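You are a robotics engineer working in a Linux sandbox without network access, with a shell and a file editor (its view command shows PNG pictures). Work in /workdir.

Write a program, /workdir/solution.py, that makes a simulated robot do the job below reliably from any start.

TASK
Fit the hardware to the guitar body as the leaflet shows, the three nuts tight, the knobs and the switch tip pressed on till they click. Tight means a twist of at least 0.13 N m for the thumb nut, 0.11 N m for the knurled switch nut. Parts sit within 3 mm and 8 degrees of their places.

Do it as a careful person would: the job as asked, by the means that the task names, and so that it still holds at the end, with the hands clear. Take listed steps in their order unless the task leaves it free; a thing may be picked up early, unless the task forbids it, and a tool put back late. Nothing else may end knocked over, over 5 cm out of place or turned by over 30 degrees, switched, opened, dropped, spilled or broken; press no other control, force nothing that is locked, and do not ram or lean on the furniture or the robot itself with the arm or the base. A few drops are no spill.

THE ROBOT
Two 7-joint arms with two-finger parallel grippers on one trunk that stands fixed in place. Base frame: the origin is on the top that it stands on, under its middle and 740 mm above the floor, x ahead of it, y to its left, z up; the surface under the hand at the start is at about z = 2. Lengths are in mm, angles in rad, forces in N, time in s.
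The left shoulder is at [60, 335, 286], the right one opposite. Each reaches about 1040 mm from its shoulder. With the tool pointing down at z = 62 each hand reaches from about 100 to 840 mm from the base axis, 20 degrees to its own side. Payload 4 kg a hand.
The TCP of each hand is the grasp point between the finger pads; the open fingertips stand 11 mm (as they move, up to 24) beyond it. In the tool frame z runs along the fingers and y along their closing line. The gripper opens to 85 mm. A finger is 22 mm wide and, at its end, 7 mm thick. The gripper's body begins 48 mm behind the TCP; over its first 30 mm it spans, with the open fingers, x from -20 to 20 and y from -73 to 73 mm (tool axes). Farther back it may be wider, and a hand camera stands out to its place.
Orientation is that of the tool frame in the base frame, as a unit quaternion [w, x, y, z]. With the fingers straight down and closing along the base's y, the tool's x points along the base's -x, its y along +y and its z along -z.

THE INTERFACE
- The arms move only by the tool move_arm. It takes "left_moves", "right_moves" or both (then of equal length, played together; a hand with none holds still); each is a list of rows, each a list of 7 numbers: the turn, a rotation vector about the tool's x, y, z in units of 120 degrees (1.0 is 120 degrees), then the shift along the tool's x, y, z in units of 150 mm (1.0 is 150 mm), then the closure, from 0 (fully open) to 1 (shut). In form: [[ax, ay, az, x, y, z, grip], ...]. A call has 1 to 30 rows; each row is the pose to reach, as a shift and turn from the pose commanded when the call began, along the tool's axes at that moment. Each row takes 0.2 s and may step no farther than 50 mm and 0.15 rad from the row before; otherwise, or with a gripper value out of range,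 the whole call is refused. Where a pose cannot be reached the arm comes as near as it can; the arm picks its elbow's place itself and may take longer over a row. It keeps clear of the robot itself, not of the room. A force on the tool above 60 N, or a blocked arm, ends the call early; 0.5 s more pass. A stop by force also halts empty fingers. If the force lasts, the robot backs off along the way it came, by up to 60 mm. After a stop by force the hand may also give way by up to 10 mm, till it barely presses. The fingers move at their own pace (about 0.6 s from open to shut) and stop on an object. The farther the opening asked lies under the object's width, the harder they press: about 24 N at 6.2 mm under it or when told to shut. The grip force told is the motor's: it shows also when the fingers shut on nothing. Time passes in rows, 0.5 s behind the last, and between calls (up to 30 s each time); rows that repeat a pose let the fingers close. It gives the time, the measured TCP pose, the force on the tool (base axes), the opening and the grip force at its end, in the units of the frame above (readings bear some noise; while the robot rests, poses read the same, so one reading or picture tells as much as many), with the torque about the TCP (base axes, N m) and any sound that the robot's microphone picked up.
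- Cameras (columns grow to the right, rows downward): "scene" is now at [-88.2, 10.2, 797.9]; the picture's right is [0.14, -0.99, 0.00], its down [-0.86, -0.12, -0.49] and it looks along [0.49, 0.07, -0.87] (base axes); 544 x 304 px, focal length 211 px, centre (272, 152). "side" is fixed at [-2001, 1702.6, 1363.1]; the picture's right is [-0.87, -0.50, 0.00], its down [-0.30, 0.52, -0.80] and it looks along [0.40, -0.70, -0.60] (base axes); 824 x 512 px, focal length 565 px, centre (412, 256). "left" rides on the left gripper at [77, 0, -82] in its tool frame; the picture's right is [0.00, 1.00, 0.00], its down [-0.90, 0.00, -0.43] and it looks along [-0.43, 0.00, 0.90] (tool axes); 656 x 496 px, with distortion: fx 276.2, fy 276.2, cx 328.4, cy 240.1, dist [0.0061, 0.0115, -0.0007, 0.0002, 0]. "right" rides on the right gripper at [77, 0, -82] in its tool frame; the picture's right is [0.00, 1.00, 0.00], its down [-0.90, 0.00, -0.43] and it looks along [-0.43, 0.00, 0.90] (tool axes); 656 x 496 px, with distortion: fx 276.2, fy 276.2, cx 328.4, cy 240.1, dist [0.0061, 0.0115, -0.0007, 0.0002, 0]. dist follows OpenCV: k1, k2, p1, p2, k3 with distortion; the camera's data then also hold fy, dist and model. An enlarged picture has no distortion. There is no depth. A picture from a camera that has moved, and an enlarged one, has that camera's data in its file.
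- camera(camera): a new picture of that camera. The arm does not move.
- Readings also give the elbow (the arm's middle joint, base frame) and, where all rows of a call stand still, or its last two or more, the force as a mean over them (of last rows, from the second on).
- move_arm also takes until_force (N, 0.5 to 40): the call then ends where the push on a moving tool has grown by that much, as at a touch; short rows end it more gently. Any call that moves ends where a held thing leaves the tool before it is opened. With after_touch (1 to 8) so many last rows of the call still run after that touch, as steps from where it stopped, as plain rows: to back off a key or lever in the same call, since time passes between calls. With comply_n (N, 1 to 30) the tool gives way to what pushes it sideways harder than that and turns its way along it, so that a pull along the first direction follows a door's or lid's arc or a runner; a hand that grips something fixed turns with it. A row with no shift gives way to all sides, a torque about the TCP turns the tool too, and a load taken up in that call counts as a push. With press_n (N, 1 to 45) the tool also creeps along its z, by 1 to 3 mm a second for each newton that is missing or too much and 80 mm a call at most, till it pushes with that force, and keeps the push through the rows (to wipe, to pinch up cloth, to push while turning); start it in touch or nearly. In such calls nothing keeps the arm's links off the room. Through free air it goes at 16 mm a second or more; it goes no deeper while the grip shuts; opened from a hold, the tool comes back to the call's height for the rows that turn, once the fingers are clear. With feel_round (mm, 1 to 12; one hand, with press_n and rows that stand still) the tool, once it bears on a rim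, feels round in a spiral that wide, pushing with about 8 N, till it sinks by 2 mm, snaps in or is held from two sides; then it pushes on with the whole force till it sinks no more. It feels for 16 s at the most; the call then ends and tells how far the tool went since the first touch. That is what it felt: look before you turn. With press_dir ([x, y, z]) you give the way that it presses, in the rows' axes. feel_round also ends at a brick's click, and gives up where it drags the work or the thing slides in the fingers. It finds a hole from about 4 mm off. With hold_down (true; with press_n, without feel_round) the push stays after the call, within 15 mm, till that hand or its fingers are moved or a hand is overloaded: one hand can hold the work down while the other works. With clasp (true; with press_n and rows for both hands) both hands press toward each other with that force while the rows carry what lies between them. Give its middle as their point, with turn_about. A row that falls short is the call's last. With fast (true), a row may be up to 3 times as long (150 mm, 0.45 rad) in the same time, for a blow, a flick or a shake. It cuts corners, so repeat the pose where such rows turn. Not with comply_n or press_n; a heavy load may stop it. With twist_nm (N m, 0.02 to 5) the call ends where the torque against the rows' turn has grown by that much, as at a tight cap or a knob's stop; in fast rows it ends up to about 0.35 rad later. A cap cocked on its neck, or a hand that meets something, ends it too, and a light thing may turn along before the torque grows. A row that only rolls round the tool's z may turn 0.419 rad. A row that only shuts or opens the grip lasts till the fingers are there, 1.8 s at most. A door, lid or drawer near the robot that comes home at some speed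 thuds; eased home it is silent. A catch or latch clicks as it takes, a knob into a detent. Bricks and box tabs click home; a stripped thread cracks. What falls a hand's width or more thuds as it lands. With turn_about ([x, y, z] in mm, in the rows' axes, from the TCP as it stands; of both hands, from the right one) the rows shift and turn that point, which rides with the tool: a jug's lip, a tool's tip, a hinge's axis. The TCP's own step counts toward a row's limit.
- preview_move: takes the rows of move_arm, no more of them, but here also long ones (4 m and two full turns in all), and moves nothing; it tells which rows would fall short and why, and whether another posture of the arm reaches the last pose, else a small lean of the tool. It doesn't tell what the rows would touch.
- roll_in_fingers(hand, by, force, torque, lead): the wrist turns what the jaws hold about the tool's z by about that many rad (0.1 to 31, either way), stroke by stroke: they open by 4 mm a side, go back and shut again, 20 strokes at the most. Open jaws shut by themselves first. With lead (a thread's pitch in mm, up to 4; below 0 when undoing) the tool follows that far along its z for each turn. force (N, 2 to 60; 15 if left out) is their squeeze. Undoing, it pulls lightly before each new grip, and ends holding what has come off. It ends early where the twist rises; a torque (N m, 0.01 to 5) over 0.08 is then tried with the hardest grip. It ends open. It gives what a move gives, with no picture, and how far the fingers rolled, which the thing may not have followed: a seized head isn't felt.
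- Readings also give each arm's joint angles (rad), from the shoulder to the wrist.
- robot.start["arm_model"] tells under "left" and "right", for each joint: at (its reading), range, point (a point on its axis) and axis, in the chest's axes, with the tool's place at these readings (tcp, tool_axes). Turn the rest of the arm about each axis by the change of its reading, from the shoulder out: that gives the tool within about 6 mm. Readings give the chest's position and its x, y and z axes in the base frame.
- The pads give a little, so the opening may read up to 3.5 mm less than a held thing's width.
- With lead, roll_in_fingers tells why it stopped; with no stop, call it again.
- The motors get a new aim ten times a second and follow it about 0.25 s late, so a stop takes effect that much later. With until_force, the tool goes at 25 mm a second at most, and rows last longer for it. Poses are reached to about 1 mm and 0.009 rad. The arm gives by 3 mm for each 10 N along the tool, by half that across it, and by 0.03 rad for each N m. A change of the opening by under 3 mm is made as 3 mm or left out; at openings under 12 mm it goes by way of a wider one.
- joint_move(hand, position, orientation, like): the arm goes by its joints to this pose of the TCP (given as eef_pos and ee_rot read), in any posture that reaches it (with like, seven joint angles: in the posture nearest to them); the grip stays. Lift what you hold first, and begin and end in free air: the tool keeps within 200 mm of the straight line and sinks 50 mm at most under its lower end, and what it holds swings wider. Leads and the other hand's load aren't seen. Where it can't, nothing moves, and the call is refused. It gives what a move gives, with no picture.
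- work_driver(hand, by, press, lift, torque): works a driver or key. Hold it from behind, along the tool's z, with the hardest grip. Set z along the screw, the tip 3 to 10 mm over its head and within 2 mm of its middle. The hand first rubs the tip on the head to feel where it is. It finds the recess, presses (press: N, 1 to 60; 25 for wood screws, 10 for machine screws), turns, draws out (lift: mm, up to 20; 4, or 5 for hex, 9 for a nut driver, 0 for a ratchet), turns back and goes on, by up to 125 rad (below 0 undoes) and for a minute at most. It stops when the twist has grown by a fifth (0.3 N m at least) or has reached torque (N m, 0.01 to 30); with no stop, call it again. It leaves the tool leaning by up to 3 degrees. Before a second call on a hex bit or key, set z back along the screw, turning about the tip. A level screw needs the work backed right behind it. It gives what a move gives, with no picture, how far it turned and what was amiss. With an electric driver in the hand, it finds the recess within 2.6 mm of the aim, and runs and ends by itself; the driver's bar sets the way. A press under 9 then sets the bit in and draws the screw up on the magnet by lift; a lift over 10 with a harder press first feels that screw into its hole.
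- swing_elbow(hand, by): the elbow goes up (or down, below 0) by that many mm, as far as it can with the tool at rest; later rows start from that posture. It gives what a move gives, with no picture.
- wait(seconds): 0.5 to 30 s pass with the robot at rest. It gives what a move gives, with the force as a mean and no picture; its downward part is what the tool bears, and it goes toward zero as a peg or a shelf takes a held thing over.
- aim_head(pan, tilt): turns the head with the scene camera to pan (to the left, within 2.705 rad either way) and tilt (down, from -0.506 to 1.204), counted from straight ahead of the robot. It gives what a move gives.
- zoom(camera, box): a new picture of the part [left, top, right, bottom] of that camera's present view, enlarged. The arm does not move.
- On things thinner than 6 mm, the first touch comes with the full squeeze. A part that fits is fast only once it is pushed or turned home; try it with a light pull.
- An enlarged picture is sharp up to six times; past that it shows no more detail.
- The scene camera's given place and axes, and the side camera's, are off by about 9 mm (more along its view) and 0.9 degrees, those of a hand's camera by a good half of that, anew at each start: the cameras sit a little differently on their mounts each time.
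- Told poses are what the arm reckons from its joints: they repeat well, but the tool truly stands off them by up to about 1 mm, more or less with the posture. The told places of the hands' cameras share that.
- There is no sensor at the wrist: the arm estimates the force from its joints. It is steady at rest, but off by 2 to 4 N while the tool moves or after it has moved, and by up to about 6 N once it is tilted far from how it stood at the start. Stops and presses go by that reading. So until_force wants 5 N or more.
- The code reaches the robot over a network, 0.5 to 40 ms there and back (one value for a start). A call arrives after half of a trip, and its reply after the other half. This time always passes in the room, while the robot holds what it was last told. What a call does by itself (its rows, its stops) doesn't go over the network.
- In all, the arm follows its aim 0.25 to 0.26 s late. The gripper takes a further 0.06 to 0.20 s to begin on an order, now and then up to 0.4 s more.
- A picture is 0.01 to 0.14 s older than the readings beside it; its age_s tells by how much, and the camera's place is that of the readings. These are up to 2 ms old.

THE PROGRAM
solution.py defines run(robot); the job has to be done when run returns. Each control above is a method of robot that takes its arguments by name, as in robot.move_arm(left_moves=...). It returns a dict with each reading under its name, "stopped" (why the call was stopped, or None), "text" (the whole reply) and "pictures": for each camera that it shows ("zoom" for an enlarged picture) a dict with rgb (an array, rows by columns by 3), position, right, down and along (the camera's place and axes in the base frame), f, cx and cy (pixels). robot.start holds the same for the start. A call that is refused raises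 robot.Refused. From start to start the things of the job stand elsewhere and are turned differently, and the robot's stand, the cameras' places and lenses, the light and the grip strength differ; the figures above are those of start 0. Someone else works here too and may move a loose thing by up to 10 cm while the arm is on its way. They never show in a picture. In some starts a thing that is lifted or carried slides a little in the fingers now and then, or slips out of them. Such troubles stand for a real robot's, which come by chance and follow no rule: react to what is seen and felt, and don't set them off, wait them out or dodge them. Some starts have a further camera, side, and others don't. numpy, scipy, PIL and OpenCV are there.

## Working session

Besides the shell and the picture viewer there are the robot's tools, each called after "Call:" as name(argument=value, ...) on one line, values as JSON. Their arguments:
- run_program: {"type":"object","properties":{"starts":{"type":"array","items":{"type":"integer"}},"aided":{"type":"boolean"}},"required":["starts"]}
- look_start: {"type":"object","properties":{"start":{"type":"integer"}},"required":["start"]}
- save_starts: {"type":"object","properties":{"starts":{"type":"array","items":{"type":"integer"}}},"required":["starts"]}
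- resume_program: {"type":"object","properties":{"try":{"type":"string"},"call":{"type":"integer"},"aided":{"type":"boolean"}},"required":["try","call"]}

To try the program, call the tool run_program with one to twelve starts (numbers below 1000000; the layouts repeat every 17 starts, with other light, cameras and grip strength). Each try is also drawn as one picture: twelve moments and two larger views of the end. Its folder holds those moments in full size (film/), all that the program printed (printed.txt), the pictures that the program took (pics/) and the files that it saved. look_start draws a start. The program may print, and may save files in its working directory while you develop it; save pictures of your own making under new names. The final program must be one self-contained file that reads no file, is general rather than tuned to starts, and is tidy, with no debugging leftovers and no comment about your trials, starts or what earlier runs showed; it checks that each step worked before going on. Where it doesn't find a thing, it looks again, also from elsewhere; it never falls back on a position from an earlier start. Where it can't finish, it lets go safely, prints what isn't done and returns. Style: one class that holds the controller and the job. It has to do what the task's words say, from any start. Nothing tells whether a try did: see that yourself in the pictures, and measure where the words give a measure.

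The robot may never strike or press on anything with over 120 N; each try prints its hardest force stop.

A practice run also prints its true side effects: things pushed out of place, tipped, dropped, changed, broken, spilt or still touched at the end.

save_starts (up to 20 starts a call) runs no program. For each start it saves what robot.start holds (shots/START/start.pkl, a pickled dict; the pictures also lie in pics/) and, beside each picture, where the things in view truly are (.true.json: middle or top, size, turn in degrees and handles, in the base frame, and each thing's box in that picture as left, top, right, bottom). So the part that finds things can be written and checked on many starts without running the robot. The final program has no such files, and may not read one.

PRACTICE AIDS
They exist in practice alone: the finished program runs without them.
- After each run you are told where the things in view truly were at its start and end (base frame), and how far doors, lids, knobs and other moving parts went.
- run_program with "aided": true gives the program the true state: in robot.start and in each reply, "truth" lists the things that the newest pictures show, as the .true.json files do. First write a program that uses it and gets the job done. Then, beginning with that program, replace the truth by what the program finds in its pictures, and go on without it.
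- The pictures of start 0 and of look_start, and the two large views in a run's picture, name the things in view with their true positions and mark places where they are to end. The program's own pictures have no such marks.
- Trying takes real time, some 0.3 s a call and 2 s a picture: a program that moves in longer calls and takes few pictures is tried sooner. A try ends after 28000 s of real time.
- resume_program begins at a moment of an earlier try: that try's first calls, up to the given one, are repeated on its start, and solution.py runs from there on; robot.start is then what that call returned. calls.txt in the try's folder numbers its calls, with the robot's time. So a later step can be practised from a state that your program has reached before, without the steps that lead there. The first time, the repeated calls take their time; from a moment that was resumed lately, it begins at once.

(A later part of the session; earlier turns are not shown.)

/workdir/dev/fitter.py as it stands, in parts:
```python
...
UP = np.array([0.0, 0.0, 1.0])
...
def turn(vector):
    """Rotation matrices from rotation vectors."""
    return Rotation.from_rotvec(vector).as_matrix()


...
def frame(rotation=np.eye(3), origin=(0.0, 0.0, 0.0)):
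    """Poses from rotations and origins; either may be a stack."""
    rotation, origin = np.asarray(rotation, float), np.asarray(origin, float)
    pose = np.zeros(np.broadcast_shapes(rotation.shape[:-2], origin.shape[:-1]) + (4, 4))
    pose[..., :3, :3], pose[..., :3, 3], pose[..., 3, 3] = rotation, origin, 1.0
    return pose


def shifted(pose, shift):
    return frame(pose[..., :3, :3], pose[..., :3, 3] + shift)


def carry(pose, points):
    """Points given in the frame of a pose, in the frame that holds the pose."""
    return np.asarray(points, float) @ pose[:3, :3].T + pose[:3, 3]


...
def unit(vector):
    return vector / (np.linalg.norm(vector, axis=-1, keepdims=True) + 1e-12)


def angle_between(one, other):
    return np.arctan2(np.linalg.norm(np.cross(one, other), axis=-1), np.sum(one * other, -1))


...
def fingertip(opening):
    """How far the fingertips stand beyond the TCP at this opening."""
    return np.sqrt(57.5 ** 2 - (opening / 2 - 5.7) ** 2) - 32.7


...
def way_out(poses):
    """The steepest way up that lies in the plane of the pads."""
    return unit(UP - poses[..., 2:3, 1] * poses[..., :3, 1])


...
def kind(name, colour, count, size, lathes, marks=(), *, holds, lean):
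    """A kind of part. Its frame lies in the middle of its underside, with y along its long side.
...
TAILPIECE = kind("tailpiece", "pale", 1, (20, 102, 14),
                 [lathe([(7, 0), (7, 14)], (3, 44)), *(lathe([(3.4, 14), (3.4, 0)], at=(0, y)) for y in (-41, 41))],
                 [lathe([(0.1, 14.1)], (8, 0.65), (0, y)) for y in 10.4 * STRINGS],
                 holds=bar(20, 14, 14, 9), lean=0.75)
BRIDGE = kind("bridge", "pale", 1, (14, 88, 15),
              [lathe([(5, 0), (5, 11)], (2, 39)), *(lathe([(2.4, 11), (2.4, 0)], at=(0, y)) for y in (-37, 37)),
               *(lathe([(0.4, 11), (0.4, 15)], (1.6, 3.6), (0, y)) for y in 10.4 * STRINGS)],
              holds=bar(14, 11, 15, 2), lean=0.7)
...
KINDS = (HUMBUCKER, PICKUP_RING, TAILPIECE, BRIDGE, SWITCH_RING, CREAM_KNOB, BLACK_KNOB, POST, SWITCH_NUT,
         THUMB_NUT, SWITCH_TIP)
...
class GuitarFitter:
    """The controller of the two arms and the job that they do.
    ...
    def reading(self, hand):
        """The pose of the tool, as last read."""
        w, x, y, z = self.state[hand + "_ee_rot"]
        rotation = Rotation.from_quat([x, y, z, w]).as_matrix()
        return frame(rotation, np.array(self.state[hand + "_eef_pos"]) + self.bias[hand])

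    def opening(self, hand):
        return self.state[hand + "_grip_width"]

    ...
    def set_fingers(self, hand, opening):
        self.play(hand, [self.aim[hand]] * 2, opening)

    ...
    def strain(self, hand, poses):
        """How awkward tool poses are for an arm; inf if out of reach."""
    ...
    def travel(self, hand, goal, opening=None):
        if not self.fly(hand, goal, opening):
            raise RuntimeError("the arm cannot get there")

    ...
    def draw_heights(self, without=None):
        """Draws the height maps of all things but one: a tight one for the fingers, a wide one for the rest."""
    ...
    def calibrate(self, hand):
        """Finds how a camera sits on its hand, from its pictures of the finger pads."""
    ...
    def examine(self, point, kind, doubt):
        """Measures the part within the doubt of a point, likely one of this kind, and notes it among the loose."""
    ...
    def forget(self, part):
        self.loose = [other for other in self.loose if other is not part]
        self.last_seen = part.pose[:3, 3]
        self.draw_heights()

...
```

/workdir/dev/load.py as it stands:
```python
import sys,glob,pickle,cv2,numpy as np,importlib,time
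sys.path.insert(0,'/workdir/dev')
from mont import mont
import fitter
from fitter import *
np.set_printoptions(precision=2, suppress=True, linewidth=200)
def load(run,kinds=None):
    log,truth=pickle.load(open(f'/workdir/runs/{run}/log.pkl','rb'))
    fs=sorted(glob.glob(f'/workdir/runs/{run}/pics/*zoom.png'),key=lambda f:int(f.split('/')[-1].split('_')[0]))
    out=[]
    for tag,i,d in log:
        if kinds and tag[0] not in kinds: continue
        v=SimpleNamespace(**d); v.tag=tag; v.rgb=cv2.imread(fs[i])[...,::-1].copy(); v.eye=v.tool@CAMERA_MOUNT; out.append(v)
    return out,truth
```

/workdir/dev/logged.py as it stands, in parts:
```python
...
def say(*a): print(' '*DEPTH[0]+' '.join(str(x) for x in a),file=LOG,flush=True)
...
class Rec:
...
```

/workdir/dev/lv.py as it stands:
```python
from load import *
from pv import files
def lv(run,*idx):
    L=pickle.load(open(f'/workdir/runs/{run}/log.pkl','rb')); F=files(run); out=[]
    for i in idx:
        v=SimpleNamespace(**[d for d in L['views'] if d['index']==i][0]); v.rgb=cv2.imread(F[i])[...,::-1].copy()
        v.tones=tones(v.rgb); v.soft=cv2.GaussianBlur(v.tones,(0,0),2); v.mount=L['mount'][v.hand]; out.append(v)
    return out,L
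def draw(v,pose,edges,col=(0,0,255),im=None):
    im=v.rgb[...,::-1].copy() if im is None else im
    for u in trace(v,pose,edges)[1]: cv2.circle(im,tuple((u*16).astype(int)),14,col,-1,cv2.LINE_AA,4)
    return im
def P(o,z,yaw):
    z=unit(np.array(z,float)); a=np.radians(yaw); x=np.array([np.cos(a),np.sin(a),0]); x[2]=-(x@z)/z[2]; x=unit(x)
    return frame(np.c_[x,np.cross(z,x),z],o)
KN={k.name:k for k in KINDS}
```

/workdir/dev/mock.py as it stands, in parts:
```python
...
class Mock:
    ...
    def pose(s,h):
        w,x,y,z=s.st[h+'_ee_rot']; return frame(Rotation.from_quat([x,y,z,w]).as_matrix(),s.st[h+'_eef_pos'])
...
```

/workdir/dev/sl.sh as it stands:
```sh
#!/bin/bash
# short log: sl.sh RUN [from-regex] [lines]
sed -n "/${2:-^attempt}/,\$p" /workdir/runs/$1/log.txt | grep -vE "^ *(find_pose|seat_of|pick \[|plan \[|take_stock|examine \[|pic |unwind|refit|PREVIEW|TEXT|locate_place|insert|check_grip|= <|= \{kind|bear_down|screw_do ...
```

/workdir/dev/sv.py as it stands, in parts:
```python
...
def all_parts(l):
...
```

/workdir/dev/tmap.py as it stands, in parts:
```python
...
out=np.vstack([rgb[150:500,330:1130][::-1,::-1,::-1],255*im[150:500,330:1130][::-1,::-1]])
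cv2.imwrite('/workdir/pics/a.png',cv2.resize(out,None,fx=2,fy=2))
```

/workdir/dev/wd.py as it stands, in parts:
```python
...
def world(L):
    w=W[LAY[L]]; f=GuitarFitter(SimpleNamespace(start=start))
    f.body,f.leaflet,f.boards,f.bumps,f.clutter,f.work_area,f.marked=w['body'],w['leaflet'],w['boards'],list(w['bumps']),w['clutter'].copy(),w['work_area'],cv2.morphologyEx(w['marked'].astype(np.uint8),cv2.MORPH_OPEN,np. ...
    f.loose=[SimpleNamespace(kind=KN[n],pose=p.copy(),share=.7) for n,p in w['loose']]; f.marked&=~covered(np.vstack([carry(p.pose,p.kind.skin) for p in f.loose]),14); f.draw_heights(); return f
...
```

```bash
cd /workdir/dev; sed -n '/^attempt .step10. #926/,/^attempt .step10. #964/p' /workdir/runs/016_start365/log.txt | cut -c1-420 | grep -vE "find_pose|seat_of"
```

```text
attempt [step10] #926 t1952.4 cpu280
 plan [step10] #926 t1952.4 cpu280
  = {part={kind=thumb nut pose=<[ 370.93 -183.82    1.78] z[-0. -0.  1.] yaw-0.00> merit=63.006 share=0.695} hand=right width=17.8 pose=<[ 370.85 -183.9    26.99] z[ 0.  0. -1.] yaw105.00> gap=6. direct=True cost=0.733}
 pick [{part={kind=thumb nut pose=<[ 370.93 -183.82    1.78] z[-0. -0.  1.] yaw-0.00> merit=63.006 share=0.695} hand=right width=17.8 pose=<[ 370.85 -183.9    26.99] z[ 0.  0. -1.] yaw105.00> gap=6. direct=True cost=0.733}] #926 t1952.4 cpu283
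  pic v204 right at [ 371. -184.   66.] tilt0 aimerr [ 0.37  0.23 -0.83] q[ 0.1  0.5 -0.4  2.2  0.4  0.5  1. ]
  refit [v204] moved [0.5  0.14 0.04] rot [0.09 0.03 0.  ] share 0.66
  #931 move_arm right [8.] -> t1964.8 [371.5, -184.0, 27.4] F[0.5, -0.2, 0.3] M[0.02, 0.08, 0.32] w29.5 STOP=None {}
  #933 move_arm right [14.] -> t1967.3 [371.3, -184.1, 41.7] F[-0.7, -1.2, -0.2] M[0.2, -0.03, -0.02] w17.5 STOP=None {}
   width 17.5 inhand <[-0.   -0.   25.21] z[ 0. -0. -1.] yaw105.00>
 insert [right step10] #934 t1968.7 cpu283
  locate_place [right step10] #934 t1968.7 cpu283
   pic v205 right at [ 245. -106.  149.] tilt0 aimerr [-0.62 -0.03 -0.38] q[ 0.4  0.3 -0.6  2.2  0.2  0.7  0.7]
   pic v206 right at [ 172. -125.  161.] tilt8 aimerr [ 0.17 -0.71 -0.26] q[ 0.5  0.2 -0.7  2.2  0.2  0.9  0.8]
   support body_edges.< 86/112=0.76
   = <[266.29  -9.85  45.05] z[0. 0. 1.] yaw-0.78>
  check_grip [right] #942 t1976.7 cpu283
   pic v207 right at [175. -50. 112.] tilt0 aimerr [-0.3   0.04  0.  ] q[ 0.8  0.4 -0.4  2.2  0.3  0.6 -0.2]
   refit [v207] moved [-0.16  0.02  0.68] rot [ 0.1   0.35 -0.  ] share 0.56
   refit [v207] moved [-1.08  0.03  2.  ] rot [ 0.1   0.34 -0.  ] share 0.56
   refit [v207] moved [-2.49  0.03  4.03] rot [ 0.13  0.39 -0.  ] share 0.56
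   refit [v207] moved [-2.12  0.03  2.67] rot [ 0.12 -2.09 -0.01] share 0.51
   refit [v207] moved [0.7  0.03 0.04] rot [0.11 4.23 0.  ] share 0.56
   infingers moved [0.15 0.03 0.17] rot [ 0.1   0.35 -0.  ] share 0.56
    inhand <[ 0.19  0.02 25.39] z[-0.01  0.   -1.  ] yaw105.00> TRUE [176.0, -49.0, 93.0] yaw-115.0 T0 z[87.0, 100.0] est [175.55 -49.44  92.88]
  #946 move_arm right [8.] -> t1980.9 [175.5, -49.9, 91.4] F[0.4, 0.3, 1.1] M[-0.13, 0.2, 0.36] w17.5 STOP=stopped in row 9 (right hand): the force on the tool changed by as much as was asked; the comma {}
  bear_down [right 10. [<[175.34 -50.08  90.76] z[ 0. -0. -1.] yaw74.15> <[175.34 -50.08  90.76] z[ 0. -0. -1.] yaw74.15> <[175.34 -50.08  90.76] z[ 0. -0. -1.] yaw74.15> <[175.34 -50.08  90.76] z[ 0. -0. -1.] yaw74.15> <[175.34 -50.08  90.76] z[ 0. -0. -1.] yaw74.15> <[175.34 -50.08  90.76] z[ 0. -0. -1.] yaw74.15>] 3] #946 t1980.9 cpu283
   #947 move_arm right [10. [0.001 -0.004 1.] 3] -> t1992.4 [172.1, -49.3, 89.2] F[0.8, -0.5, 0.3] M[0.22, 0.24, 0.19] w17.5 STOP=stopped in row 6 (right hand): it sank and bears again, or is held from two sides; the commande {'the right tool went since the first touch': [-3.7, 0.6, -2.0]}
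      TEXT the right tool went since the first touch: [-3.7, 0.6, -2.0] | stopped in row 6 (right hand): it sank and bears again, or is held from two sides; the commanded pose is now the measured one
 screw_down [step10 {hand=right home=<[175.74 -49.62  59.05] z[0. 0. 1.] yaw-0.78> seat=<[175.67 -49.76  84.44] z[-0. -0. -1.] yaw74.22> rise=0. tries=0 fast=True opening=24.8}] #947 t1992.4 cpu283
  #948 roll_in_fingers right [right 25. 15. 0.19 1.] -> t2053.9 [171.8, -50.2, 86.7] F[-0.6, -1.1, 0.2] M[0.12, 0.03, 0.22] w26.5 STOP=None {'fingers rolled': 16.406, 'strokes': 6}
     TEXT fingers rolled: 16.406 | strokes: 6
  #949 roll_in_fingers right [right 25. 15. 0.19 1.] -> t2123.6 [171.4, -50.4, 84.4] F[0.9, -1.2, -1.5] M[0.23, 0.12, 0.19] w26.5 STOP=None {'fingers rolled': 15.708, 'strokes': 6}
     TEXT fingers rolled: 15.708 | strokes: 6
  #950 roll_in_fingers right [right 25. 15. 0.19 1.] -> t2170.4 [171.4, -50.7, 84.2] F[2.0, -0.5, 0.0] M[0.15, 0.24, 0.14] w26.5 STOP=the twist at the wrist rose to the torque asked for {'fingers rolled': 5.411, 'strokes': 5}
     TEXT fingers rolled: 5.411 | strokes: 5 | stopped: the twist at the wrist rose to the torque asked for
 inspect [step10 {hand=right home=<[175.74 -49.62  59.05] z[0. 0. 1.] yaw-0.78> seat=<[175.67 -49.76  84.44] z[-0. -0. -1.] yaw74.22> rise=0. tries=0 fast=True opening=24.8}] #952 t2173.4 cpu284
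  pic v208 right at [145.  26. 161.] tilt9 aimerr [-0.61  0.01  0.36] q[ 1.6  0.4  0.4  1.9 -0.2  1.  -2.1]
  pic v209 right at [135. -55. 152.] tilt9 aimerr [ 0.74  0.23 -0.48] q[ 1.6  0.3  0.4  2.1 -0.2  0.9 -2.1]
  refit [v208 v209] moved [-1.04 -0.47 -0.2 ] rot [-1.65  1.07  0.01] share 0.24
  refit [v208 v209] moved [-1.13 -0.17 -0.38] rot [-2.    1.41  0.01] share 0.23
  refit [v208 v209] moved [-1.47 -0.23 -1.52] rot [-2.5   2.86  0.02] share 0.25
  refit [v208 v209] moved [-1.52  0.05 -0.47] rot [-1.55  2.19  0.02] share 0.24
  examine [[175.74 -49.62  59.05] thumb nut 20] #958 t2177.4 cpu284
   pic v210 right at [145.  26. 152.] tilt9 aimerr [-0.71 -0.02  0.79] q[ 1.6  0.4  0.4  1.9 -0.2  1.  -2.1]
   pic v211 right at [135. -55. 142.] tilt9 aimerr [ 0.8   0.29 -0.62] q[ 1.6  0.3  0.5  2.1 -0.2  0.9 -2.1]
   = {kind=thumb nut pose=<[171.26 -50.32  59.41] z[-0.01  0.01  1.  ] yaw0.00> merit=56.409 share=0.659}
    examined TRUE [172.0, -50.0, 66.0] yaw-130.0 T0 z[60.0, 72.0] est [171.21 -50.25  65.41] thumb nut 0.66 z[-0.01  0.01  1.  ]
   inspected NONE TRUE [172.0, -50.0, 66.0] yaw-130.0 T0 z[60.0, 72.0] home [175.74 -49.62  65.05] fast=True
 !! it does not sit on its place
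attempt [step10] #964 t2182.0 cpu290
```

```bash
cd /workdir/dev; sed -n '/^attempt .step7/,$p' /workdir/runs/016_start362/log.txt | grep -vE "find_pose|seat_of|unwind|pic v|joint_move" | cut -c1-330 | head -60; cat tp4.py; cat wd.py
```

```text
attempt [step7] #452 t804.5 cpu83
 plan [step7] #452 t804.5 cpu83
  = {part={kind=tailpiece pose=<[442.2  468.76   9.99] z[ 1.   -0.04 -0.01] yaw145.51> merit=140.547 share=0.71} hand=left width=14 pose=<[449.7  476.68  32.8 ] z[-0.02 -0.34 -0.94] yaw-91.82> gap=6. direct=False cost=8.745}
 pick [{part={kind=tailpiece pose=<[442.2  468.76   9.99] z[ 1.   -0.04 -0.01] yaw145.51> merit=140.547 share=0.71} hand=left width=14 pose=<[449.7  476.68  32.8 ] z[-0.02 -0.34 -0.94] yaw-91.82> gap=6. direct=False cost=8.745}] #452 t804.5 cpu84
  refit [v107] moved [0.67 0.05 0.01] rot [-0.    0.01 -1.86] share 0.15
  !! it is no longer where it was
 !! it is no longer where it was
attempt [step7] #455 t812.1 cpu85
 plan [step7] #455 t812.1 cpu85
  take_stock [[v108 v109] 3] #461 t818.6 cpu85
   examine [[522. 402.   0.] tailpiece 24.75] #461 t818.6 cpu86
    = {kind=tailpiece pose=<[512.43 401.47   9.01] z[ 1.   -0.02  0.01] yaw-12.90> merit=144.299 share=0.802}
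     examined TRUE [519.0, 400.0, 10.0] yaw-2.0 T90 z[0.0, 20.0] est [519.43 401.32   9.11] tailpiece 0.80 z[ 1.   -0.02  0.01]
  = {part={kind=tailpiece pose=<[512.43 401.47   9.01] z[ 1.   -0.02  0.01] yaw-12.90> merit=144.299 share=0.802} hand=left width=14 pose=<[519.32 408.15  27.68] z[ 0.01 -0.34 -0.94] yaw88.55> gap=6. direct=False cost=7.701}
 pick [{part={kind=tailpiece pose=<[512.43 401.47   9.01] z[ 1.   -0.02  0.01] yaw-12.90> merit=144.299 share=0.802} hand=left width=14 pose=<[519.32 408.15  27.68] z[ 0.01 -0.34 -0.94] yaw88.55> gap=6. direct=False cost=7.701}] #470 t827.5 cpu89
  refit [v113] moved [0.2  0.06 0.16] rot [0.41 0.38 0.11] share 0.85
  #476 move_arm left [8.] -> t840.9 [520.7, 408.3, 28.5] F[-0.4, 2.1, 0.8] M[0.15, -0.06, -0.09] w26.0 STOP=None {}
  #478 move_arm left [14.] -> t843.4 [520.6, 407.9, 42.4] F[-1.2, 1.8, -3.4] M[-0.03, -0.17, -0.21] w14.0 STOP=None {}
   width 14.0 inhand <[-0.   -7.   19.79] z[-0.  1.  0.] yaw0.00>
 set_down [left step7] #479 t844.7 cpu90
  #484 move_arm left [8.] -> t863.8 [151.3, 26.6, 31.4] F[0.7, 1.7, -0.6] M[0.61, 0.14, 0.39] w14.0 STOP=None {}
  examine [[147.31  43.9   19.48] tailpiece 20] #486 t867.0 cpu90
   = {kind=tailpiece pose=<[143.19  48.73   9.98] z[-0.45  0.89 -0.02] yaw-83.24> merit=117.995 share=0.628}
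    examined TRUE [140.0, 54.0, 10.0] yaw-63.0 T90 z[0.0, 20.0] est [140.04  54.98   9.87] tailpiece 0.63 z[-0.45  0.89 -0.02]
 = False
attempt [step7] #495 t881.5 cpu97
 plan [step7] #495 t881.5 cpu97
  = {part={kind=tailpiece pose=<[143.19  48.73   9.98] z[-0.45  0.89 -0.02] yaw-83.24> merit=117.995 share=0.628} hand=right width=14 pose=<[146.05  58.32  28.42] z[-0.3  -0.17 -0.94] yaw26.38> gap=6. direct=False cost=9.631}
 pick [{part={kind=tailpiece pose=<[143.19  48.73   9.98] z[-0.45  0.89 -0.02] yaw-83.24> merit=117.995 share=0.628} hand=right width=14 pose=<[146.05  58.32  28.42] z[-0.3  -0.17 -0.94] yaw26.38> gap=6. direct=False cost=9.631}] #495 t881.5 cpu98
  refit [v117] moved [ 0.95 -0.39 -0.92] rot [ 0.03 -0.07 -0.01] share 0.62
  #503 move_arm right [8.] -> t907.5 [147.0, 57.0, 27.9] F[0.1, -0.1, 0.2] M[0.18, -0.12, 0.06] w26.5 STOP=None {}
  #505 move_arm right [14.] -> t910.2 [147.4, 57.4, 42.3] F[0.2, 1.5, -2.5] M[-0.18, 0.13, 0.05] w14.0 STOP=None {}
   width 14.0 inhand <[ 0.    7.   19.79] z[ 0. -1. -0.] yaw0.00>
 set_down [right step7] #506 t911.5 cpu99
  #509 move_arm right [8.] -> t920.1 [150.1, -28.8, 31.7] F[2.5, -0.4, 0.4] M[-0.03, 0.24, -0.09] w14.0 STOP=None {}
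  examine [[147.31 -43.9   19.48] tailpiece 20] #511 t923.5 cpu99
   = {kind=tailpiece pose=<[143.26 -49.31   8.35] z[-0.45 -0.89 -0.  ] yaw108.31> merit=122.154 share=0.599}
    examined TRUE [140.0, -56.0, 10.0] yaw-117.0 T90 z[0.0, 20.0] est [140.09 -55.55   8.34] tailpiece 0.60 z[-0.45 -0.89 -0.  ]
 = False
attempt [step7] #520 t936.0 cpu105
 plan [step7] #520 t936.0 cpu105
  = {part={kind=tailpiece pose=<[143.26 -49.31   8.35] z[-0.45 -0.89 -0.  ] yaw108.31> merit=122.154 share=0.599} hand=left width=14 pose=<[146.59 -58.91  28.33] z[-0.31  0.16 -0.94] yaw-26.92> gap=6. direct=False cost=11.276}
 pick [{part={kind=tailpiece pose=<[143.26 -49.31   8.35] z[-0.45 -0.89 -0.  ] yaw108.31> merit=122.154 share=0.599} hand=left width=14 pose=<[146.59 -58.91  28.33] z[-0.31  0.16 -0.94] yaw-26.92> gap=6. direct=False cost=11.276}] #520 t936.0 cpu107
  refit [v121] moved [-1.25  0.57 -0.46] rot [0.46 0.97 0.03] share 0.79
  #530 move_arm left [8.] -> t967.0 [146.3, -59.3, 27.8] F[1.5, 2.3, 0.5] M[-0.13, 0.26, 0.35] w26.5 STOP=None {}
  #532 move_arm left [14.] -> t969.7 [145.8, -59.1, 42.1] F[0.7, 2.5, -3.6] M[-0.05, 0.33, 0.03] w14.0 STOP=None {}
   width 14.0 inhand <[-0.   -7.   21.29] z[-0.  1.  0.] yaw-0.00>
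 set_down [left step7] #533 t971.0 cpu107
  #536 move_arm left [8.] -> t979.6 [151.0, 25.8, 31.9] F[-0.6, 1.2, 0.4] M[0.43, 0.01, 0.11] w14.0 STOP=None {}
  examine [[147.31  43.9   19.08] tailpiece 20] #538 t982.8 cpu108
   = {kind=tailpiece pose=<[142.67  46.55   9.75] z[-0.49  0.87 -0.01] yaw-87.19> merit=109.567 share=0.575}
    examined TRUE [140.0, 52.0, 10.0] yaw120.0 T90 z[0.0, 20.0] est [139.21  52.63   9.7 ] tailpiece 0.58 z[-0.49  0.87 -0.01]
 = False
attempt [step7] #547 t996.9 cpu115
 plan [step7] #547 t996.9 cpu115
  = {part={kind=tailpiece pose=<[142.67  46.55   9.75] z[-0.49  0.87 -0.01] yaw-87.19> merit=109.567 share=0.575} hand=right width=14 pose=<[145.09  56.13  28.26] z[-0.3  -0.18 -0.94] yaw29.44> gap=6. direct=False cost=13.55}
 pick [{part={kind=tailpiece pose=<[142.67  46.55   9.75] z[-0.49  0.87 -0.01] yaw-87.19> merit=109.567 share=0.575} hand=right width=14 pose=<[145.09  56.13  28.26] z[-0.3  -0.18 -0.94] yaw29.44> gap=6. direct=False cost=13.55}] #547 t996.9 cpu117
  refit [v125] moved [-0.56 -1.47 -1.01] rot [ 0.45 -0.8  -0.14] share 0.75
  #559 move_arm right [8.] -> t1031.7 [143.6, 54.5, 27.7] F[1.7, 1.6, 0.1] M[-0.15, 0.28, 0.0] w25.5 STOP=None {}
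  #561 move_arm right [14.] -> t1034.4 [143.5, 54.2, 42.4] F[1.1, 0.0, -4.0] M[0.05, 0.19, -0.08] w14.0 STOP=None {}
from wd import *
from multiprocessing import Pool
def settle(kind,pose):
    z=pose[:3,2]
    if z[2]>0.6: R=turn(swing(z,UP))@pose[:3,:3]
    elif z[2]<-0.7: R=turn(swing(z,-UP))@pose[:3,:3]
    else: R=turn(swing(z,unit(z*[1,1,0])))@pose[:3,:3]
    m=carry(pose,kind.middle); p=frame(R,m-R@kind.middle); lo=carry(p,kind.hull)[:,2].min()
    fl=17.5 if carry(pose,kind.hull)[:,2].min()>15 else 0
    p=shifted(p,(fl-lo)*UP)
    return frame(turn(swing(UP,p[:3,2])),p[:3,3]) if kind.round else p
def job(a):
    L,mode=a
    f=world(L); out=f"L{L} mode {mode}"; rng=np.random.default_rng(L)
    for s in STEPS:
        if not any(p.kind is s.kind for p in f.loose):
            sp=[p for p in f.free_spots(s.kind) if 170<p[0]<560 and min(np.hypot(*(p-f.shoulder[h])[:2]) for h in HANDS)>200] or [p for p in f.free_spots(SWITCH_TIP) if 170<p[0]<560]; R=turn(rng.uniform(0,6.3)*UP)@(turn([np.pi/2,0,0]) if s.kind is SWITCH_TIP else np.eye(3))
            f.loose.append(SimpleNamespace(kind=s.kind,pose=settle(s.kind,frame(R,sp[0]+UP*8)),share=.7))
        if mode and s.kind not in (SWITCH_RING,PICKUP_RING):
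            for q in f.loose:
                if q.kind is s.kind:
                    sp=[p for p in f.free_spots(s.kind) if 170<p[0]<560 and min(np.hypot(*(p-f.shoulder[h])[:2]) for h in HANDS)>200] or [p for p in f.free_spots(SWITCH_TIP) if 170<p[0]<560]; q.pose=settle(s.kind,frame(turn(rng.uniform(0,6.3)*UP)@turn([0,mode*np.pi/2,0]),sp[0]*[1,1,0]+UP*(sp[0][2]+(0 if mode==0 else s.kind.size[2] if mode==2 else s.kind.size[0]/2))))
                    f.draw_heights()
        if mode==0 and s.kind not in (SWITCH_TIP,TAILPIECE,BRIDGE): f.loose.remove([p for p in f.loose if p.kind is s.kind][0]); f.done.append(s); f.draw_heights(); continue
        chain=[]; f.detours=0
        for k in range(7):
            p=f.plan(s)
            if p is None:
                q=f.loose_parts(s.kind)[0]; f.forget(q); f.last_seen=None; f.loose.append(q)
                try: h,po,sh=f.dragging(q)
                except RuntimeError: chain.append('NOROOM'); break
                q.pose=shifted(q.pose,sh); f.draw_heights(); chain.append('drag'); continue
            g=np.linalg.inv(p.part.pose)@p.pose; f.forget(p.part); f.last_seen=None
            chain.append(f"T{tilt(p.part.pose):.0f}{p.hand[0]}w{p.width:.0f}p{np.degrees(tilt_of(p.pose)):.0f}c{p.cost:.0f}")
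            if p.direct: chain.append(f"fit{np.degrees(tilt_of(g)):.0f}"); break
            c,goal=f.resting(p.hand,s,p.width,g,f.free_spots(s.kind)); f.detours+=1
            pp=goal@np.linalg.inv(g); chain.append(f"set{np.degrees(tilt_of(goal)):.0f}/{tilt(pp):.0f}"+('' if np.isfinite(c) else 'INF'))
            f.loose.append(SimpleNamespace(kind=s.kind,pose=settle(s.kind,pp),share=.7)); f.draw_heights()
        else: f.loose.pop()
        if len(chain)>(2 if mode<2 else 4) or not chain[-1].startswith('fit'): out+=f"\n   {s.kind.name[:10]} "+' '.join(chain)
        f.done.append(s); f.draw_heights()
    return out
if __name__=='__main__':
    with Pool(2) as P:
        for o in P.imap(job,[(L,0) for L in sorted(LAY)]+[(0,1),(6,1),(3,2),(14,2)]): print(o,flush=True)
from load import *
start=pickle.load(open('/workdir/shots/0/start.pkl','rb'))
W=pickle.load(open('/workdir/dev/worlds.pkl','rb')); KN={k.name:k for k in KINDS}
LAY={int(r.split('start')[1])%17:r for r in W}
def world(L):
    w=W[LAY[L]]; f=GuitarFitter(SimpleNamespace(start=start))
    f.body,f.leaflet,f.boards,f.bumps,f.clutter,f.work_area,f.marked=w['body'],w['leaflet'],w['boards'],list(w['bumps']),w['clutter'].copy(),w['work_area'],cv2.morphologyEx(w['marked'].astype(np.uint8),cv2.MORPH_OPEN,np.ones((3,3),np.uint8))>0
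    f.loose=[SimpleNamespace(kind=KN[n],pose=p.copy(),share=.7) for n,p in w['loose']]; f.marked&=~covered(np.vstack([carry(p.pose,p.kind.skin) for p in f.loose]),14); f.draw_heights(); return f
def tilt(p): return np.degrees(angle_between(p[:3,2],UP))
```

```bash
cd /workdir/dev; cat sv.py | head -40; cat > tl.py <<'E'
from sv import *
for L in range(17):
    ps=all_parts(L)
    print(L,'; '.join(f"{p['name'][:9]} T{p['tilt']} {[int(v) for v in p['centre']]}" for p in ps if p['tilt']>4 and 'leaf' not in p['name']))
E
python3 tl.py; ./sl.sh 016_start365 "^attempt .step7" 60 260 | grep -E "attempt|= \{part|examined"
```

```text
from lv import *
import re,os
def runs(): return [os.path.basename(r) for r in sorted(glob.glob('/workdir/runs/01[1-9]_start*')+glob.glob('/workdir/runs/0[2-9]*_start*')) if os.path.exists(r+'/log.pkl')]
def survey(run):
    log=open(f'/workdir/runs/{run}/log.txt').read()
    a=log.index('find_bench'); b=min(log.index('measure_body'),(log+'find_boards').index('find_boards'))
    return lv(run,*[int(x) for x in re.findall(r'pic v(\d+)',log[a:b])])
def truth(run):
    s=int(run.split('start')[1])%17; import json; out={}
    for c in ('scene','left','right','side'):
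        p=f'/workdir/shots/{s}/pics/000_{c}.true.json'
        if os.path.exists(p):
            for t in json.load(open(p))['things']: out[(t['name'],tuple(t['centre']))]=t
    return list(out.values())
def logged_parts(run):
    log=open(f'/workdir/runs/{run}/log.txt').read().split('\nattempt')[0]; out=[]
    for m in re.finditer(r'^ *= \{kind=(.*?) pose=<\[(.*?)\] z\[(.*?)\] yaw(\S+)> merit=\S+ share=(\S+)\}\n *examined TRUE \[(.*?)\]',log,re.M):
        k=KN[m[1]]; pose=P(np.array(m[2].split(),float),np.array(m[3].split(),float)+[0,0,1e-4],float(m[4]))
        if np.linalg.norm(carry(pose,k.middle)-np.array(m[6].split(','),float))<5: out.append(SimpleNamespace(kind=k,pose=pose,share=.7))
    return out
def all_parts(l):
    from wd import world,LAY
    c=[p for r in runs() if int(r.split('start')[1])%17==l for p in logged_parts(r)]+(world(l).loose if l in LAY else [])
    c+=[SimpleNamespace(kind=KN[t['name']],share=.7,pose=frame(turn(np.radians(t['yaw'])*UP),np.array(t['centre'])-KN[t['name']].middle)) for t in truth(f'x_start{l}') if t['name'] in KN]
    out=[]
    for p in c:
        if all(np.linalg.norm(carry(p.pose,p.kind.middle)-carry(q.pose,q.kind.middle))>9 for q in out) and sum(q.kind is p.kind for q in out)<p.kind.count: out.append(p)
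    return out
attempt [step7] #593 t1066.8 cpu221
 = {part={kind=tailpiece pose=<[500.85 449.77 9.51] z[ 0.12 0.99 -0.01] yaw-106.79> share=0.709} hand=left width=14 pose=<[504.69 456.48 29.42] z[-0.34 0.03 -0.94] yaw-6.81> gap=6. direct=False cost=8.083}
 examined TRUE [222.0,229.0,12.0] yaw-122.0 T90 z[2.0,22.0] est [221.67 228.74 11.31] tailpiece 0.71 z[-0.53 0.85 -0. ]
attempt [step7] #619 t1120.5 cpu226
 = {part={kind=tailpiece pose=<[225.41 222.82 11.33] z[-0.53 0.85 -0. ] yaw-30.15> share=0.71} hand=right width=14 pose=<[227.33 232.39 29.91] z[-0.29 -0.18 -0.94] yaw32.25> gap=6. direct=False cost=9.549}
 examined TRUE [133.0,-230.0,10.0] yaw42.0 T90 z[0.0,20.0] est [ 133.05 -230.89 9.6 ] tailpiece 0.74 z[-1. -0.02 0.01]
attempt [step7] #651 t1199.1 cpu233
 = {part={kind=tailpiece pose=<[ 140.05 -230.73 9.55] z[-1. -0.02 0.01] yaw-177.45> share=0.744} hand=left width=14 pose=<[ 133.06 -224.87 28.43] z[ 0.01 -0.64 -0.77] yaw-88.29> gap=6. direct=False cost=12.122}
 examined TRUE [222.0,229.0,12.0] yaw-109.0 T90 z[2.0,22.0] est [221.92 228.03 11.88] tailpiece 0.66 z[-0.57 0.82 -0.01]
attempt [step7] #682 t1278.5 cpu241
 = {part={kind=tailpiece pose=<[225.94 222.31 11.97] z[-0.57 0.82 -0.01] yaw-65.24> share=0.664} hand=right width=14 pose=<[224.62 230.24 31.36] z[-0.14 -0.11 -0.98] yaw34.94> gap=6. direct=False cost=13.583}
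 examined TRUE [101.0,-215.0,10.0] yaw-9.0 T90 z[0.0,20.0] est [ 100.94 -214.99 9.74] tailpiece 0.68 z[-1. -0.02 -0. ]
attempt [step7] #713 t1356.0 cpu249
 = {part={kind=tailpiece pose=<[ 107.93 -214.86 9.75] z[-1. -0.02 -0. ] yaw51.78> share=0.68} hand=left width=14 pose=<[ 100.71 -204.38 28.19] z[ 0.01 -0.5 -0.87] yaw-88.94> gap=6. direct=False cost=15.918}
 examined TRUE [167.0,240.0,7.0] yaw-57.0 T180 z[0.0,14.0] est [167.16 239.96 6.51] tailpiece 0.71 z[ 0. -0.01 -1. ]
attempt [step7] #745 t1431.7 cpu254
 = {part={kind=tailpiece pose=<[167.13 240.01 13.51] z[ 0. -0.01 -1. ] yaw-57.31> share=0.708} hand=right width=20 pose=<[156.92 233.59 27.42] z[ 0.42 0.26 -0.87] yaw-147.03> gap=6. direct=False cost=21.276}
 examined TRUE [391.0,338.0,25.0] yaw150.0 T0 z[18.0,32.0] est [396.21 346.71 24.39] tailpiece 0.60 z[-0. 0.01 1. ]
attempt [step7] #770 t1491.9 cpu261
 = {part={kind=tailpiece pose=<[396.23 346.64 17.39] z[-0. 0.01 1. ] yaw149.85> share=0.602} hand=left width=20 pose=<[396.14 346.91 44.03] z[ 0. -0.01 -1. ] yaw59.85> gap=6. direct=True cost=1.005}
attempt [step7] #776 t1515.2 cpu262
 examined TRUE [323.0,352.0,25.0] yaw146.0 T0 z[18.0,32.0] est [323.37 351.3 24.34] tailpiece 0.85 z[-0. -0. 1.]
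 = {part={kind=tailpiece pose=<[323.38 351.3 17.34] z[-0. -0. 1.] yaw145.55> share=0.849} hand=left width=20 pose=<[325.41 354.32 45.16] z[-0.1 -0.14 -0.99] yaw55.54> gap=6. direct=True cost=2.607}
attempt [step8] #820 t1584.6 cpu270
 = {part={kind=bridge pose=<[505.58 210.46 0.9 ] z[ 0.12 -0.01 0.99] yaw-7.95> share=0.652} hand=left width=14 pose=<[514.48 249.2 28.39] z[-0.18 -0.63 -0.76] yaw88.06> gap=1.8 direct=True cost=13.583}
attempt [step9] #851 t1636.6 cpu273
 = {part={kind=knurled switch nut pose=<[ 392.54 -339.5 17.32] z[ 0.01 -0.01 1. ] yaw0.00> share=0.764} hand=right width=18.6 pose=<[ 392.86 -339.77 42.9 ] z[-0.01 0.01 -1. ] yaw-45.00> gap=6. direct=True cost=0.975}
attempt [step10] #893 t1884.3 cpu276
 = {part={kind=thumb nut pose=<[311.88 212.42 1.78] z[-0. 0. 1.] yaw0.00> share=0.681} hand=right width=17.8 pose=<[311.77 212.47 26.99] z[ 0. -0. -1.] yaw60.00> gap=6. direct=True cost=0.504}Traceback (most recent call last):
  File "/workdir/dev/tl.py", line 4, in <module>
    print(L,'; '.join(f"{p['name'][:9]} T{p['tilt']} {[int(v) for v in p['centre']]}" for p in ps if p['tilt']>4 and 'leaf' not in p['name']))
            ~~~~~~~~~^^^^^^^^^^^^^^^^^^^^^^^^^^^^^^^^^^^^^^^^^^^^^^^^^^^^^^^^^^^^^^^^^^^^^^^^^^^^^^^^^^^^^^^^^^^^^^^^^^^^^^^^^^^^^^^^^^^^^^^^
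  File "/workdir/dev/tl.py", line 4, in <genexpr>
    print(L,'; '.join(f"{p['name'][:9]} T{p['tilt']} {[int(v) for v in p['centre']]}" for p in ps if p['tilt']>4 and 'leaf' not in p['name']))
                                                                                                     ~^^^^^^^^
TypeError: 'types.SimpleNamespace' object is not subscriptable
```

```bash
cd /workdir/dev; export OMP_NUM_THREADS=1 OPENBLAS_NUM_THREADS=1; cat > tl.py <<'E'
from sv import *
for L in range(17):
    ps=all_parts(L)
    t=lambda p:np.degrees(angle_between(p.pose[:3,2],UP))
    print(L,len(ps),'; '.join(f"{p.kind.name[:11]} T{t(p):.0f} {carry(p.pose,p.kind.middle).round().astype(int)}" for p in ps if t(p)>4))
E
python3 tl.py; python3 - <<'E'
import json
t=json.load(open('/workdir/shots/5/pics/000_scene.true.json'))
print(json.dumps(t['things'][:3])); print([ (x['name'],x['centre'],x.get('tilt')) for x in t['things']])
E
```

```text
0 17 pickup ring T12 [ 446 -422   14]; black volum T8 [413 245   9]; switch tip T88 [ 452 -235    5]; humbucker T19 [ 209 -294   25]
1 16 humbucker T15 [ 216 -101   23]; tailpiece T16 [533 538  20]; bridge T8 [149 467   6]; cream tone  T149 [484 440  10]
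2 17 pickup ring T11 [ 389 -426   13]; tailpiece T27 [533 289  21]; switch tip T89 [ 280 -406    5]
3 17 humbucker T17 [ 230 -296   24]; pickup ring T24 [ 531 -286   13]; switch tip T87 [ 390 -322    4]; pickup ring T20 [ 341 -285   19]
4 17 pickup ring T11 [ 536 -388   13]; switch tip T89 [ 563 -173    5]
5 17 humbucker T22 [ 259 -352   26]; pickup ring T14 [ 483 -361   15]; tailpiece T89 [450 467   9]; bridge T93 [444 307   7]; bridge post T5 [217 474  19]; switch tip T87 [ 216 -223    5]
6 17 pickup ring T24 [ 115 -210   17]; bridge T18 [311 528  17]; tailpiece T84 [533 347  11]; switch tip T88 [ 505 -321    5]
7 17 knurled swi T89 [ 428 -395    8]; switch tip T87 [ 510 -215    7]
8 17 pickup ring T14 [ 232 -223   16]; bridge T7 [506 210   8]; tailpiece T91 [502 457   9]; switch tip T87 [ 331 -235    6]
9 15 pickup ring T12 [ 420 -428   13]; pickup ring T29 [ 319 -237   17]; cream tone  T86 [145 428  10]; bridge post T71 [292 254   8]
10 15 humbucker T85 [ 325 -331   18]; tailpiece T11 [432 349  16]; cream tone  T90 [308 153  10]
11 15 humbucker T20 [ 448 -405   25]; knurled swi T180 [ 545 -234    3]
12 17 cream tone  T85 [307 462  11]; black volum T180 [198 310   8]; thumb nut T160 [267 242   7]; thumb nut T164 [401 244   7]; switch tip T87 [ 181 -349    5]
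13 15 
14 16 tailpiece T91 [ 439 -138    9]; bridge T25 [ 291 -347   20]; cream tone  T7 [ 465 -355   10]
15 15 
16 17 bridge T91 [225 251   5]; switch tip T88 [ 602 -520    5]
[{"name": "guitar body", "centre": [337.0, 51.0, 37.0], "size": [414.0, 304.0, 70.0], "yaw": -87.0, "tilt": 0, "foot_top_z": [2.0, 72.0], "box": [249, 151, 359, 229]}, {"name": "humbucker", "centre": [380.0, -312.0, 31.0], "size": [38.0, 70.0, 26.0], "yaw": -175.0, "tilt": 0, "foot_top_z": [18.0, 44.0], "box": [390, 200, 413, 216]}, {"name": "pickup ring", "centre": [594.0, -343.0, 4.0], "size": [47.0, 90.0, 8.0], "yaw": 144.0, "tilt": 0, "foot_top_z": [0.0, 8.0], "box": [393, 158, 418, 178]}]
[('guitar body', [337.0, 51.0, 37.0], 0), ('humbucker', [380.0, -312.0, 31.0], 0), ('pickup ring', [594.0, -343.0, 4.0], 0), ('bridge post', [554.0, 397.0, 16.0], 0), ('humbucker', [259.0, -352.0, 26.0], 21), ('pickup ring', [483.0, -361.0, 16.0], 14), ('bridge', [443.0, 308.0, 7.0], 90), ('tailpiece', [449.0, 467.0, 10.0], 90), ('switch ring', [483.0, -229.0, 27.0], 0), ('black volume knob', [435.0, 386.0, 9.0], 0), ('cream tone knob', [385.0, 504.0, 9.0], 0), ('black volume knob', [315.0, 369.0, 27.0], 0), ('cream tone knob', [347.0, 426.0, 27.0], 0), ('knurled switch nut', [426.0, -377.0, 4.0], 0), ('guitar leaflet', [634.0, 62.0, 133.0], 0), ('knob board', [273.0, 397.0, 9.0], 0)]
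```

```bash
cd /workdir/dev; export OMP_NUM_THREADS=1 OPENBLAS_NUM_THREADS=1; cat build.sh load.py; cat > t1.py <<'E'
from sv import *
from wd import *
f=world(5); f.loose=all_parts(5); f.draw_heights()
h=np.clip(f.tight[300:1050,650:2150]*3,0,255).astype(np.uint8)[::-1,::-1]
im=cv2.applyColorMap(h,cv2.COLORMAP_JET)
for x in range(0,800,100): cv2.putText(im,str(x),(2,750-x),0,0.4,(255,255,255))
for y in range(-700,800,100): cv2.putText(im,str(y),(750-y,740),0,0.4,(255,255,255))
cv2.imwrite('/workdir/pics/a.png',im)
for p in f.loose:
    if p.kind in(BRIDGE,TAILPIECE): print(p.kind.name,p.pose.round(2))
E
python3 t1.py
```

```text
#!/bin/bash
# usage: build.sh [extra dev files]
cd /workdir/dev; cat src/*.py > fitter.py; cat fitter.py "$@" > ../solution.py; mkdir -p /tmp/b; cd /tmp/b; cp /workdir/solution.py .; python3 -c "import solution"
import sys,glob,pickle,cv2,numpy as np,importlib,time
sys.path.insert(0,'/workdir/dev')
from mont import mont
import fitter
from fitter import *
np.set_printoptions(precision=2, suppress=True, linewidth=200)
def load(run,kinds=None):
    log,truth=pickle.load(open(f'/workdir/runs/{run}/log.pkl','rb'))
    fs=sorted(glob.glob(f'/workdir/runs/{run}/pics/*zoom.png'),key=lambda f:int(f.split('/')[-1].split('_')[0]))
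    out=[]
    for tag,i,d in log:
        if kinds and tag[0] not in kinds: continue
        v=SimpleNamespace(**d); v.tag=tag; v.rgb=cv2.imread(fs[i])[...,::-1].copy(); v.eye=v.tool@CAMERA_MOUNT; out.append(v)
    return out,truth
tailpiece [[  0.01   0.04   1.   443.28]
 [ -0.     1.    -0.04 467.4 ]
 [ -1.    -0.     0.01   8.8 ]
 [  0.     0.     0.     1.  ]]
bridge [[ -0.    -1.    -0.01 444.19]
 [ -0.05  -0.01   1.   299.98]
 [ -1.     0.    -0.05   6.94]
 [  0.     0.     0.     1.  ]]
```

View /workdir/pics/a.png

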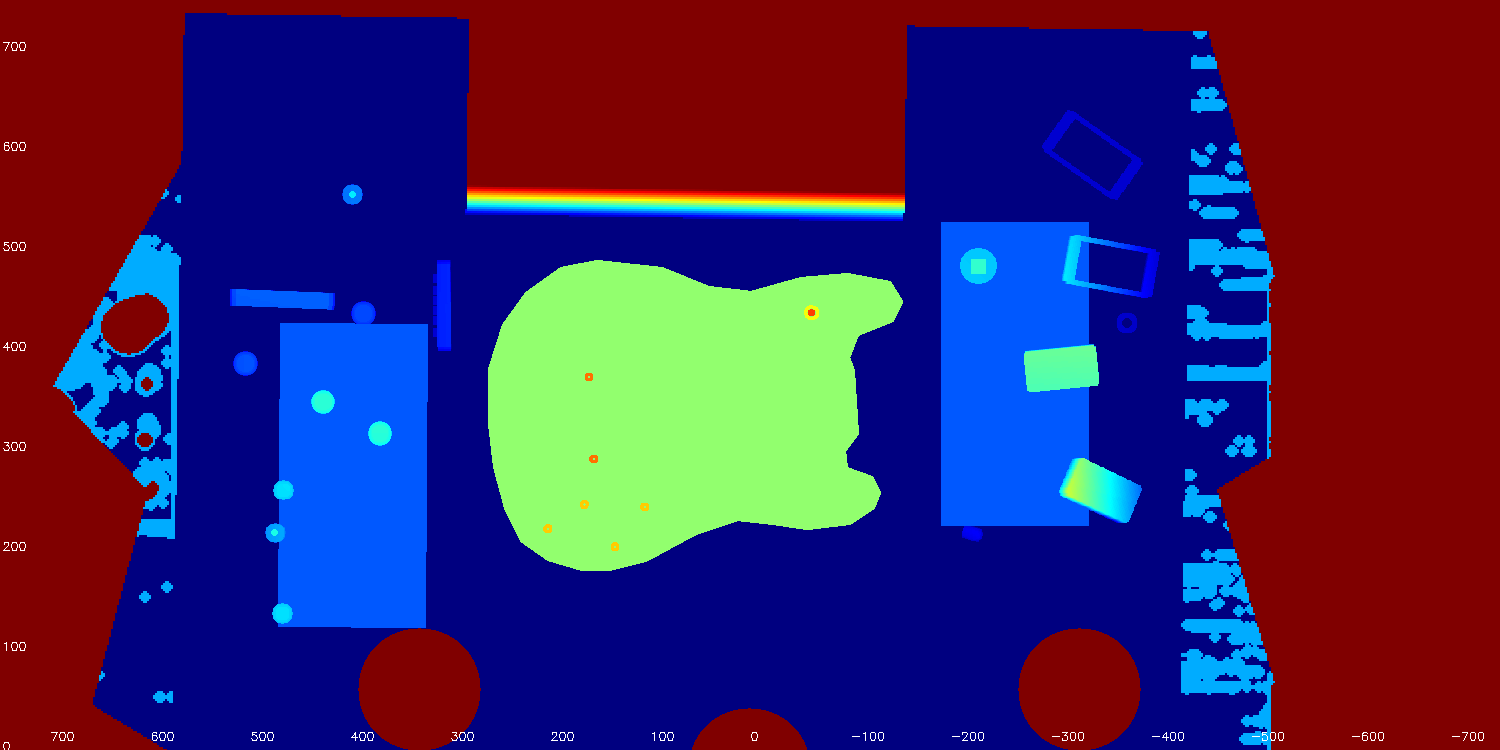

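```bash
cd /workdir/dev; export OMP_NUM_THREADS=1 OPENBLAS_NUM_THREADS=1; python3 - <<'E'
from sv import *
from wd import *
f=world(5)
pickle.dump(dict(body=f.body,leaflet=f.leaflet,boards=f.boards,bumps=f.bumps,clutter=f.clutter,work_area=f.work_area,marked=f.marked,loose=[(p.kind.name,p.pose) for p in all_parts(5)]),open('/workdir/dev/w5.pkl','wb'))
E
cat > exp1.py <<'E'

def run(robot):
    f=GuitarFitter(Rec(robot)); h='left'
    w=pickle.load(open('/workdir/dev/w5.pkl','rb')); KN={k.name:k for k in KINDS}
    f.calibrate(h)
    f.body,f.leaflet,f.boards,f.bumps,f.clutter,f.work_area,f.marked=w['body'],w['leaflet'],w['boards'],w['bumps'],w['clutter'],w['work_area'],w['marked']
    f.loose=[SimpleNamespace(kind=KN[n],pose=p,share=.7) for n,p in w['loose']]; f.draw_heights()
    def see(kind,pt):
        f.loose=[p for p in f.loose if p.kind is not kind]; f.draw_heights()
        p=f.examine(pt,kind,25)
        if p is None or p.kind is not kind: p=f.examine(pt,kind,50)
        return p
    def state(p): return 'U' if p.pose[2,2]>.7 else 'D' if p.pose[2,2]<-.7 else 'S'
    def geom(p):
        k=p.kind; a=unit(p.pose[:3,1]*[1,1,0])
        if state(p)=='S': u=unit(p.pose[:3,2]*[1,1,0]); return a,u
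        return a,np.cross(a,UP)
    def roll(p,spot,phi,s,y0,gap,drop,sweep=True,width=None):
        k=p.kind; a,u=geom(p); side=state(p)=='S'
        wd=width or (k.size[2] if side else k.size[0])
        c=carry(p.pose,[0,y0,wd/2 if side else k.size[2]/2]); c[2]=0
        U=unit((spot-f.shoulder[h])*[1,1,0])
        best=None
        for sg,su in product((1,-1),(1,) if side else (1,-1)):
            uu=u*su; R=np.c_[np.cross(sg*uu,-UP),sg*uu,-UP]
            g=frame(R,c+(s+fingertip(wd))*UP)
            foot=c-uu*wd/2
            yaw=np.arctan2(np.cross(uu,U)[2],uu@U); Rz=turn(yaw*UP); Rt=turn(phi*np.cross(U,UP))@Rz
            goal=frame(Rt,spot+Rz@(a*y0*np.sign(a@p.pose[:3,1])))@shifted(g,-foot)
            cost=f.strain(h,g)+f.strain(h,goal)
            if best is None or cost<best[0]: best=cost,g,goal
        _,g,goal=best
        f.forget(p); f.last_seen=None
        f.travel(h,shifted(g,45*UP),wd+14); f.line(h,g,step=5,rest=2,until_force=8.); f.set_fingers(h,0); ww=f.opening(h)
        f.line(h,shifted(f.aim[h],45*UP),step=8)
        f.travel(h,shifted(goal,30*UP)); ok=f.line(h,shifted(goal,drop*UP),step=2.5,rest=2,until_force=8.)
        miss=f.reading(h)[2,3]-goal[2,3]
        f.set_fingers(h,wd+2*gap); f.set_fingers(h,wd+2*gap); w2=f.opening(h)
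        if sweep: f.line(h,shifted(f.aim[h],-U*22+0.5*UP),step=2)
        f.line(h,shifted(f.aim[h],40*way_out(f.aim[h])),step=8,rest=2)
        return f"w{ww} open{w2} free{ok} miss{miss:.1f}"
    def push(p,slope,under,step):
        k=p.kind; a,u=geom(p); wd=k.size[2]; top=k.size[0] if k is TAILPIECE else 9+under-1.5
        c=carry(p.pose,[0,0,wd]); c[2]=top-under
        g=min((frame(np.c_[np.cross(sg*u,-UP),sg*u,-UP],c+u*(6.6+4)+fingertip(0)*UP) for sg in (1,-1)),key=lambda g:f.strain(h,g))
        f.forget(p); f.last_seen=None
        f.travel(h,shifted(g,35*UP),0); f.line(h,g,step=6,rest=1)
        f.line(h,shifted(g,-u*4),step=2); f.line(h,shifted(g,-u*22+18*slope*UP),step=step); f.line(h,shifted(f.aim[h],40*UP),step=10,rest=2)
        return ''
    def top(p,back,far):
        k=p.kind; a,u=geom(p)
        c=carry(p.pose,[0,0,back]); c[2]=k.size[0]
        g=min((frame(np.c_[np.cross(sg*u,-UP),sg*u,-UP],c-u*6.0+fingertip(0)*UP) for sg in (1,-1)),key=lambda g:f.strain(h,g))
        f.forget(p); f.last_seen=None
        f.travel(h,shifted(g,30*UP),0); f.line(h,shifted(g,-1.5*UP),step=2.5,rest=1,until_force=5.); z=f.aim[h][2,3]-g[2,3]
        f.line(h,shifted(f.aim[h],-u*far),step=1.5); F=f.state[h+'_force']; f.line(h,shifted(f.aim[h],-u*10+12*UP),step=4); f.line(h,shifted(f.aim[h],30*UP),step=10,rest=2)
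        return f"z{z:.1f} F{F}"
    spot=np.array([565,505,0.])
    plans={TAILPIECE:[('L',.85,13,0,2,0),('P',.5,2.5,2),('T',7,14),('P',0,2.5,2),('L',.8,11.5,0,2,0),('P',.8,4,2),('L',.9,14.5,0,2,1)],
           BRIDGE:[('L',.75,6,0,2,0),('P',.5,2.5,2),('T',5.5,10),('L',.85,10,40,2,0,True,11),('L',.85,6,0,2,1.5),('P',0,2.5,2),('L',.7,5.5,0,2,0)]}
    try:
      for kind,todo in plans.items():
        p=see(kind,carry([q for q in f.loose if q.kind is kind][0].pose,kind.middle))
        for _ in range(len(todo)*2+4):
            if not todo or not p: break
            m0=carry(p.pose,kind.middle); s0=state(p)
            if s0!='S': t=('L',1.0,8.5 if kind is TAILPIECE else 6,0,2,4)
            elif np.linalg.norm((m0-spot)[:2])>45 and todo[0][0]!='L': t=('L',0,6,0,3,0,False)
            else: t=todo.pop(0)
            r=roll(p,spot,*t[1:]) if t[0]=='L' else push(p,*t[1:]) if t[0]=='P' else top(p,*t[1:])
            p=see(kind,spot if t[0]=='L' else m0)
            line=f"EXP {kind.name} {s0} {t} {r} -> "+(f"{state(p)} moved {carry(p.pose,kind.middle)-(spot if t[0]=='L' else m0)} {p.share:.2f}" if p else 'lost'); say(line); print(line)
        if p and kind is TAILPIECE:
            roll(p,np.array([655,440,0.]),0,6,0,4,0,False)
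    except Exception: print(traceback.format_exc()[-900:])
E
./build.sh logged.py exp1.py
```

```text
(no output)
```

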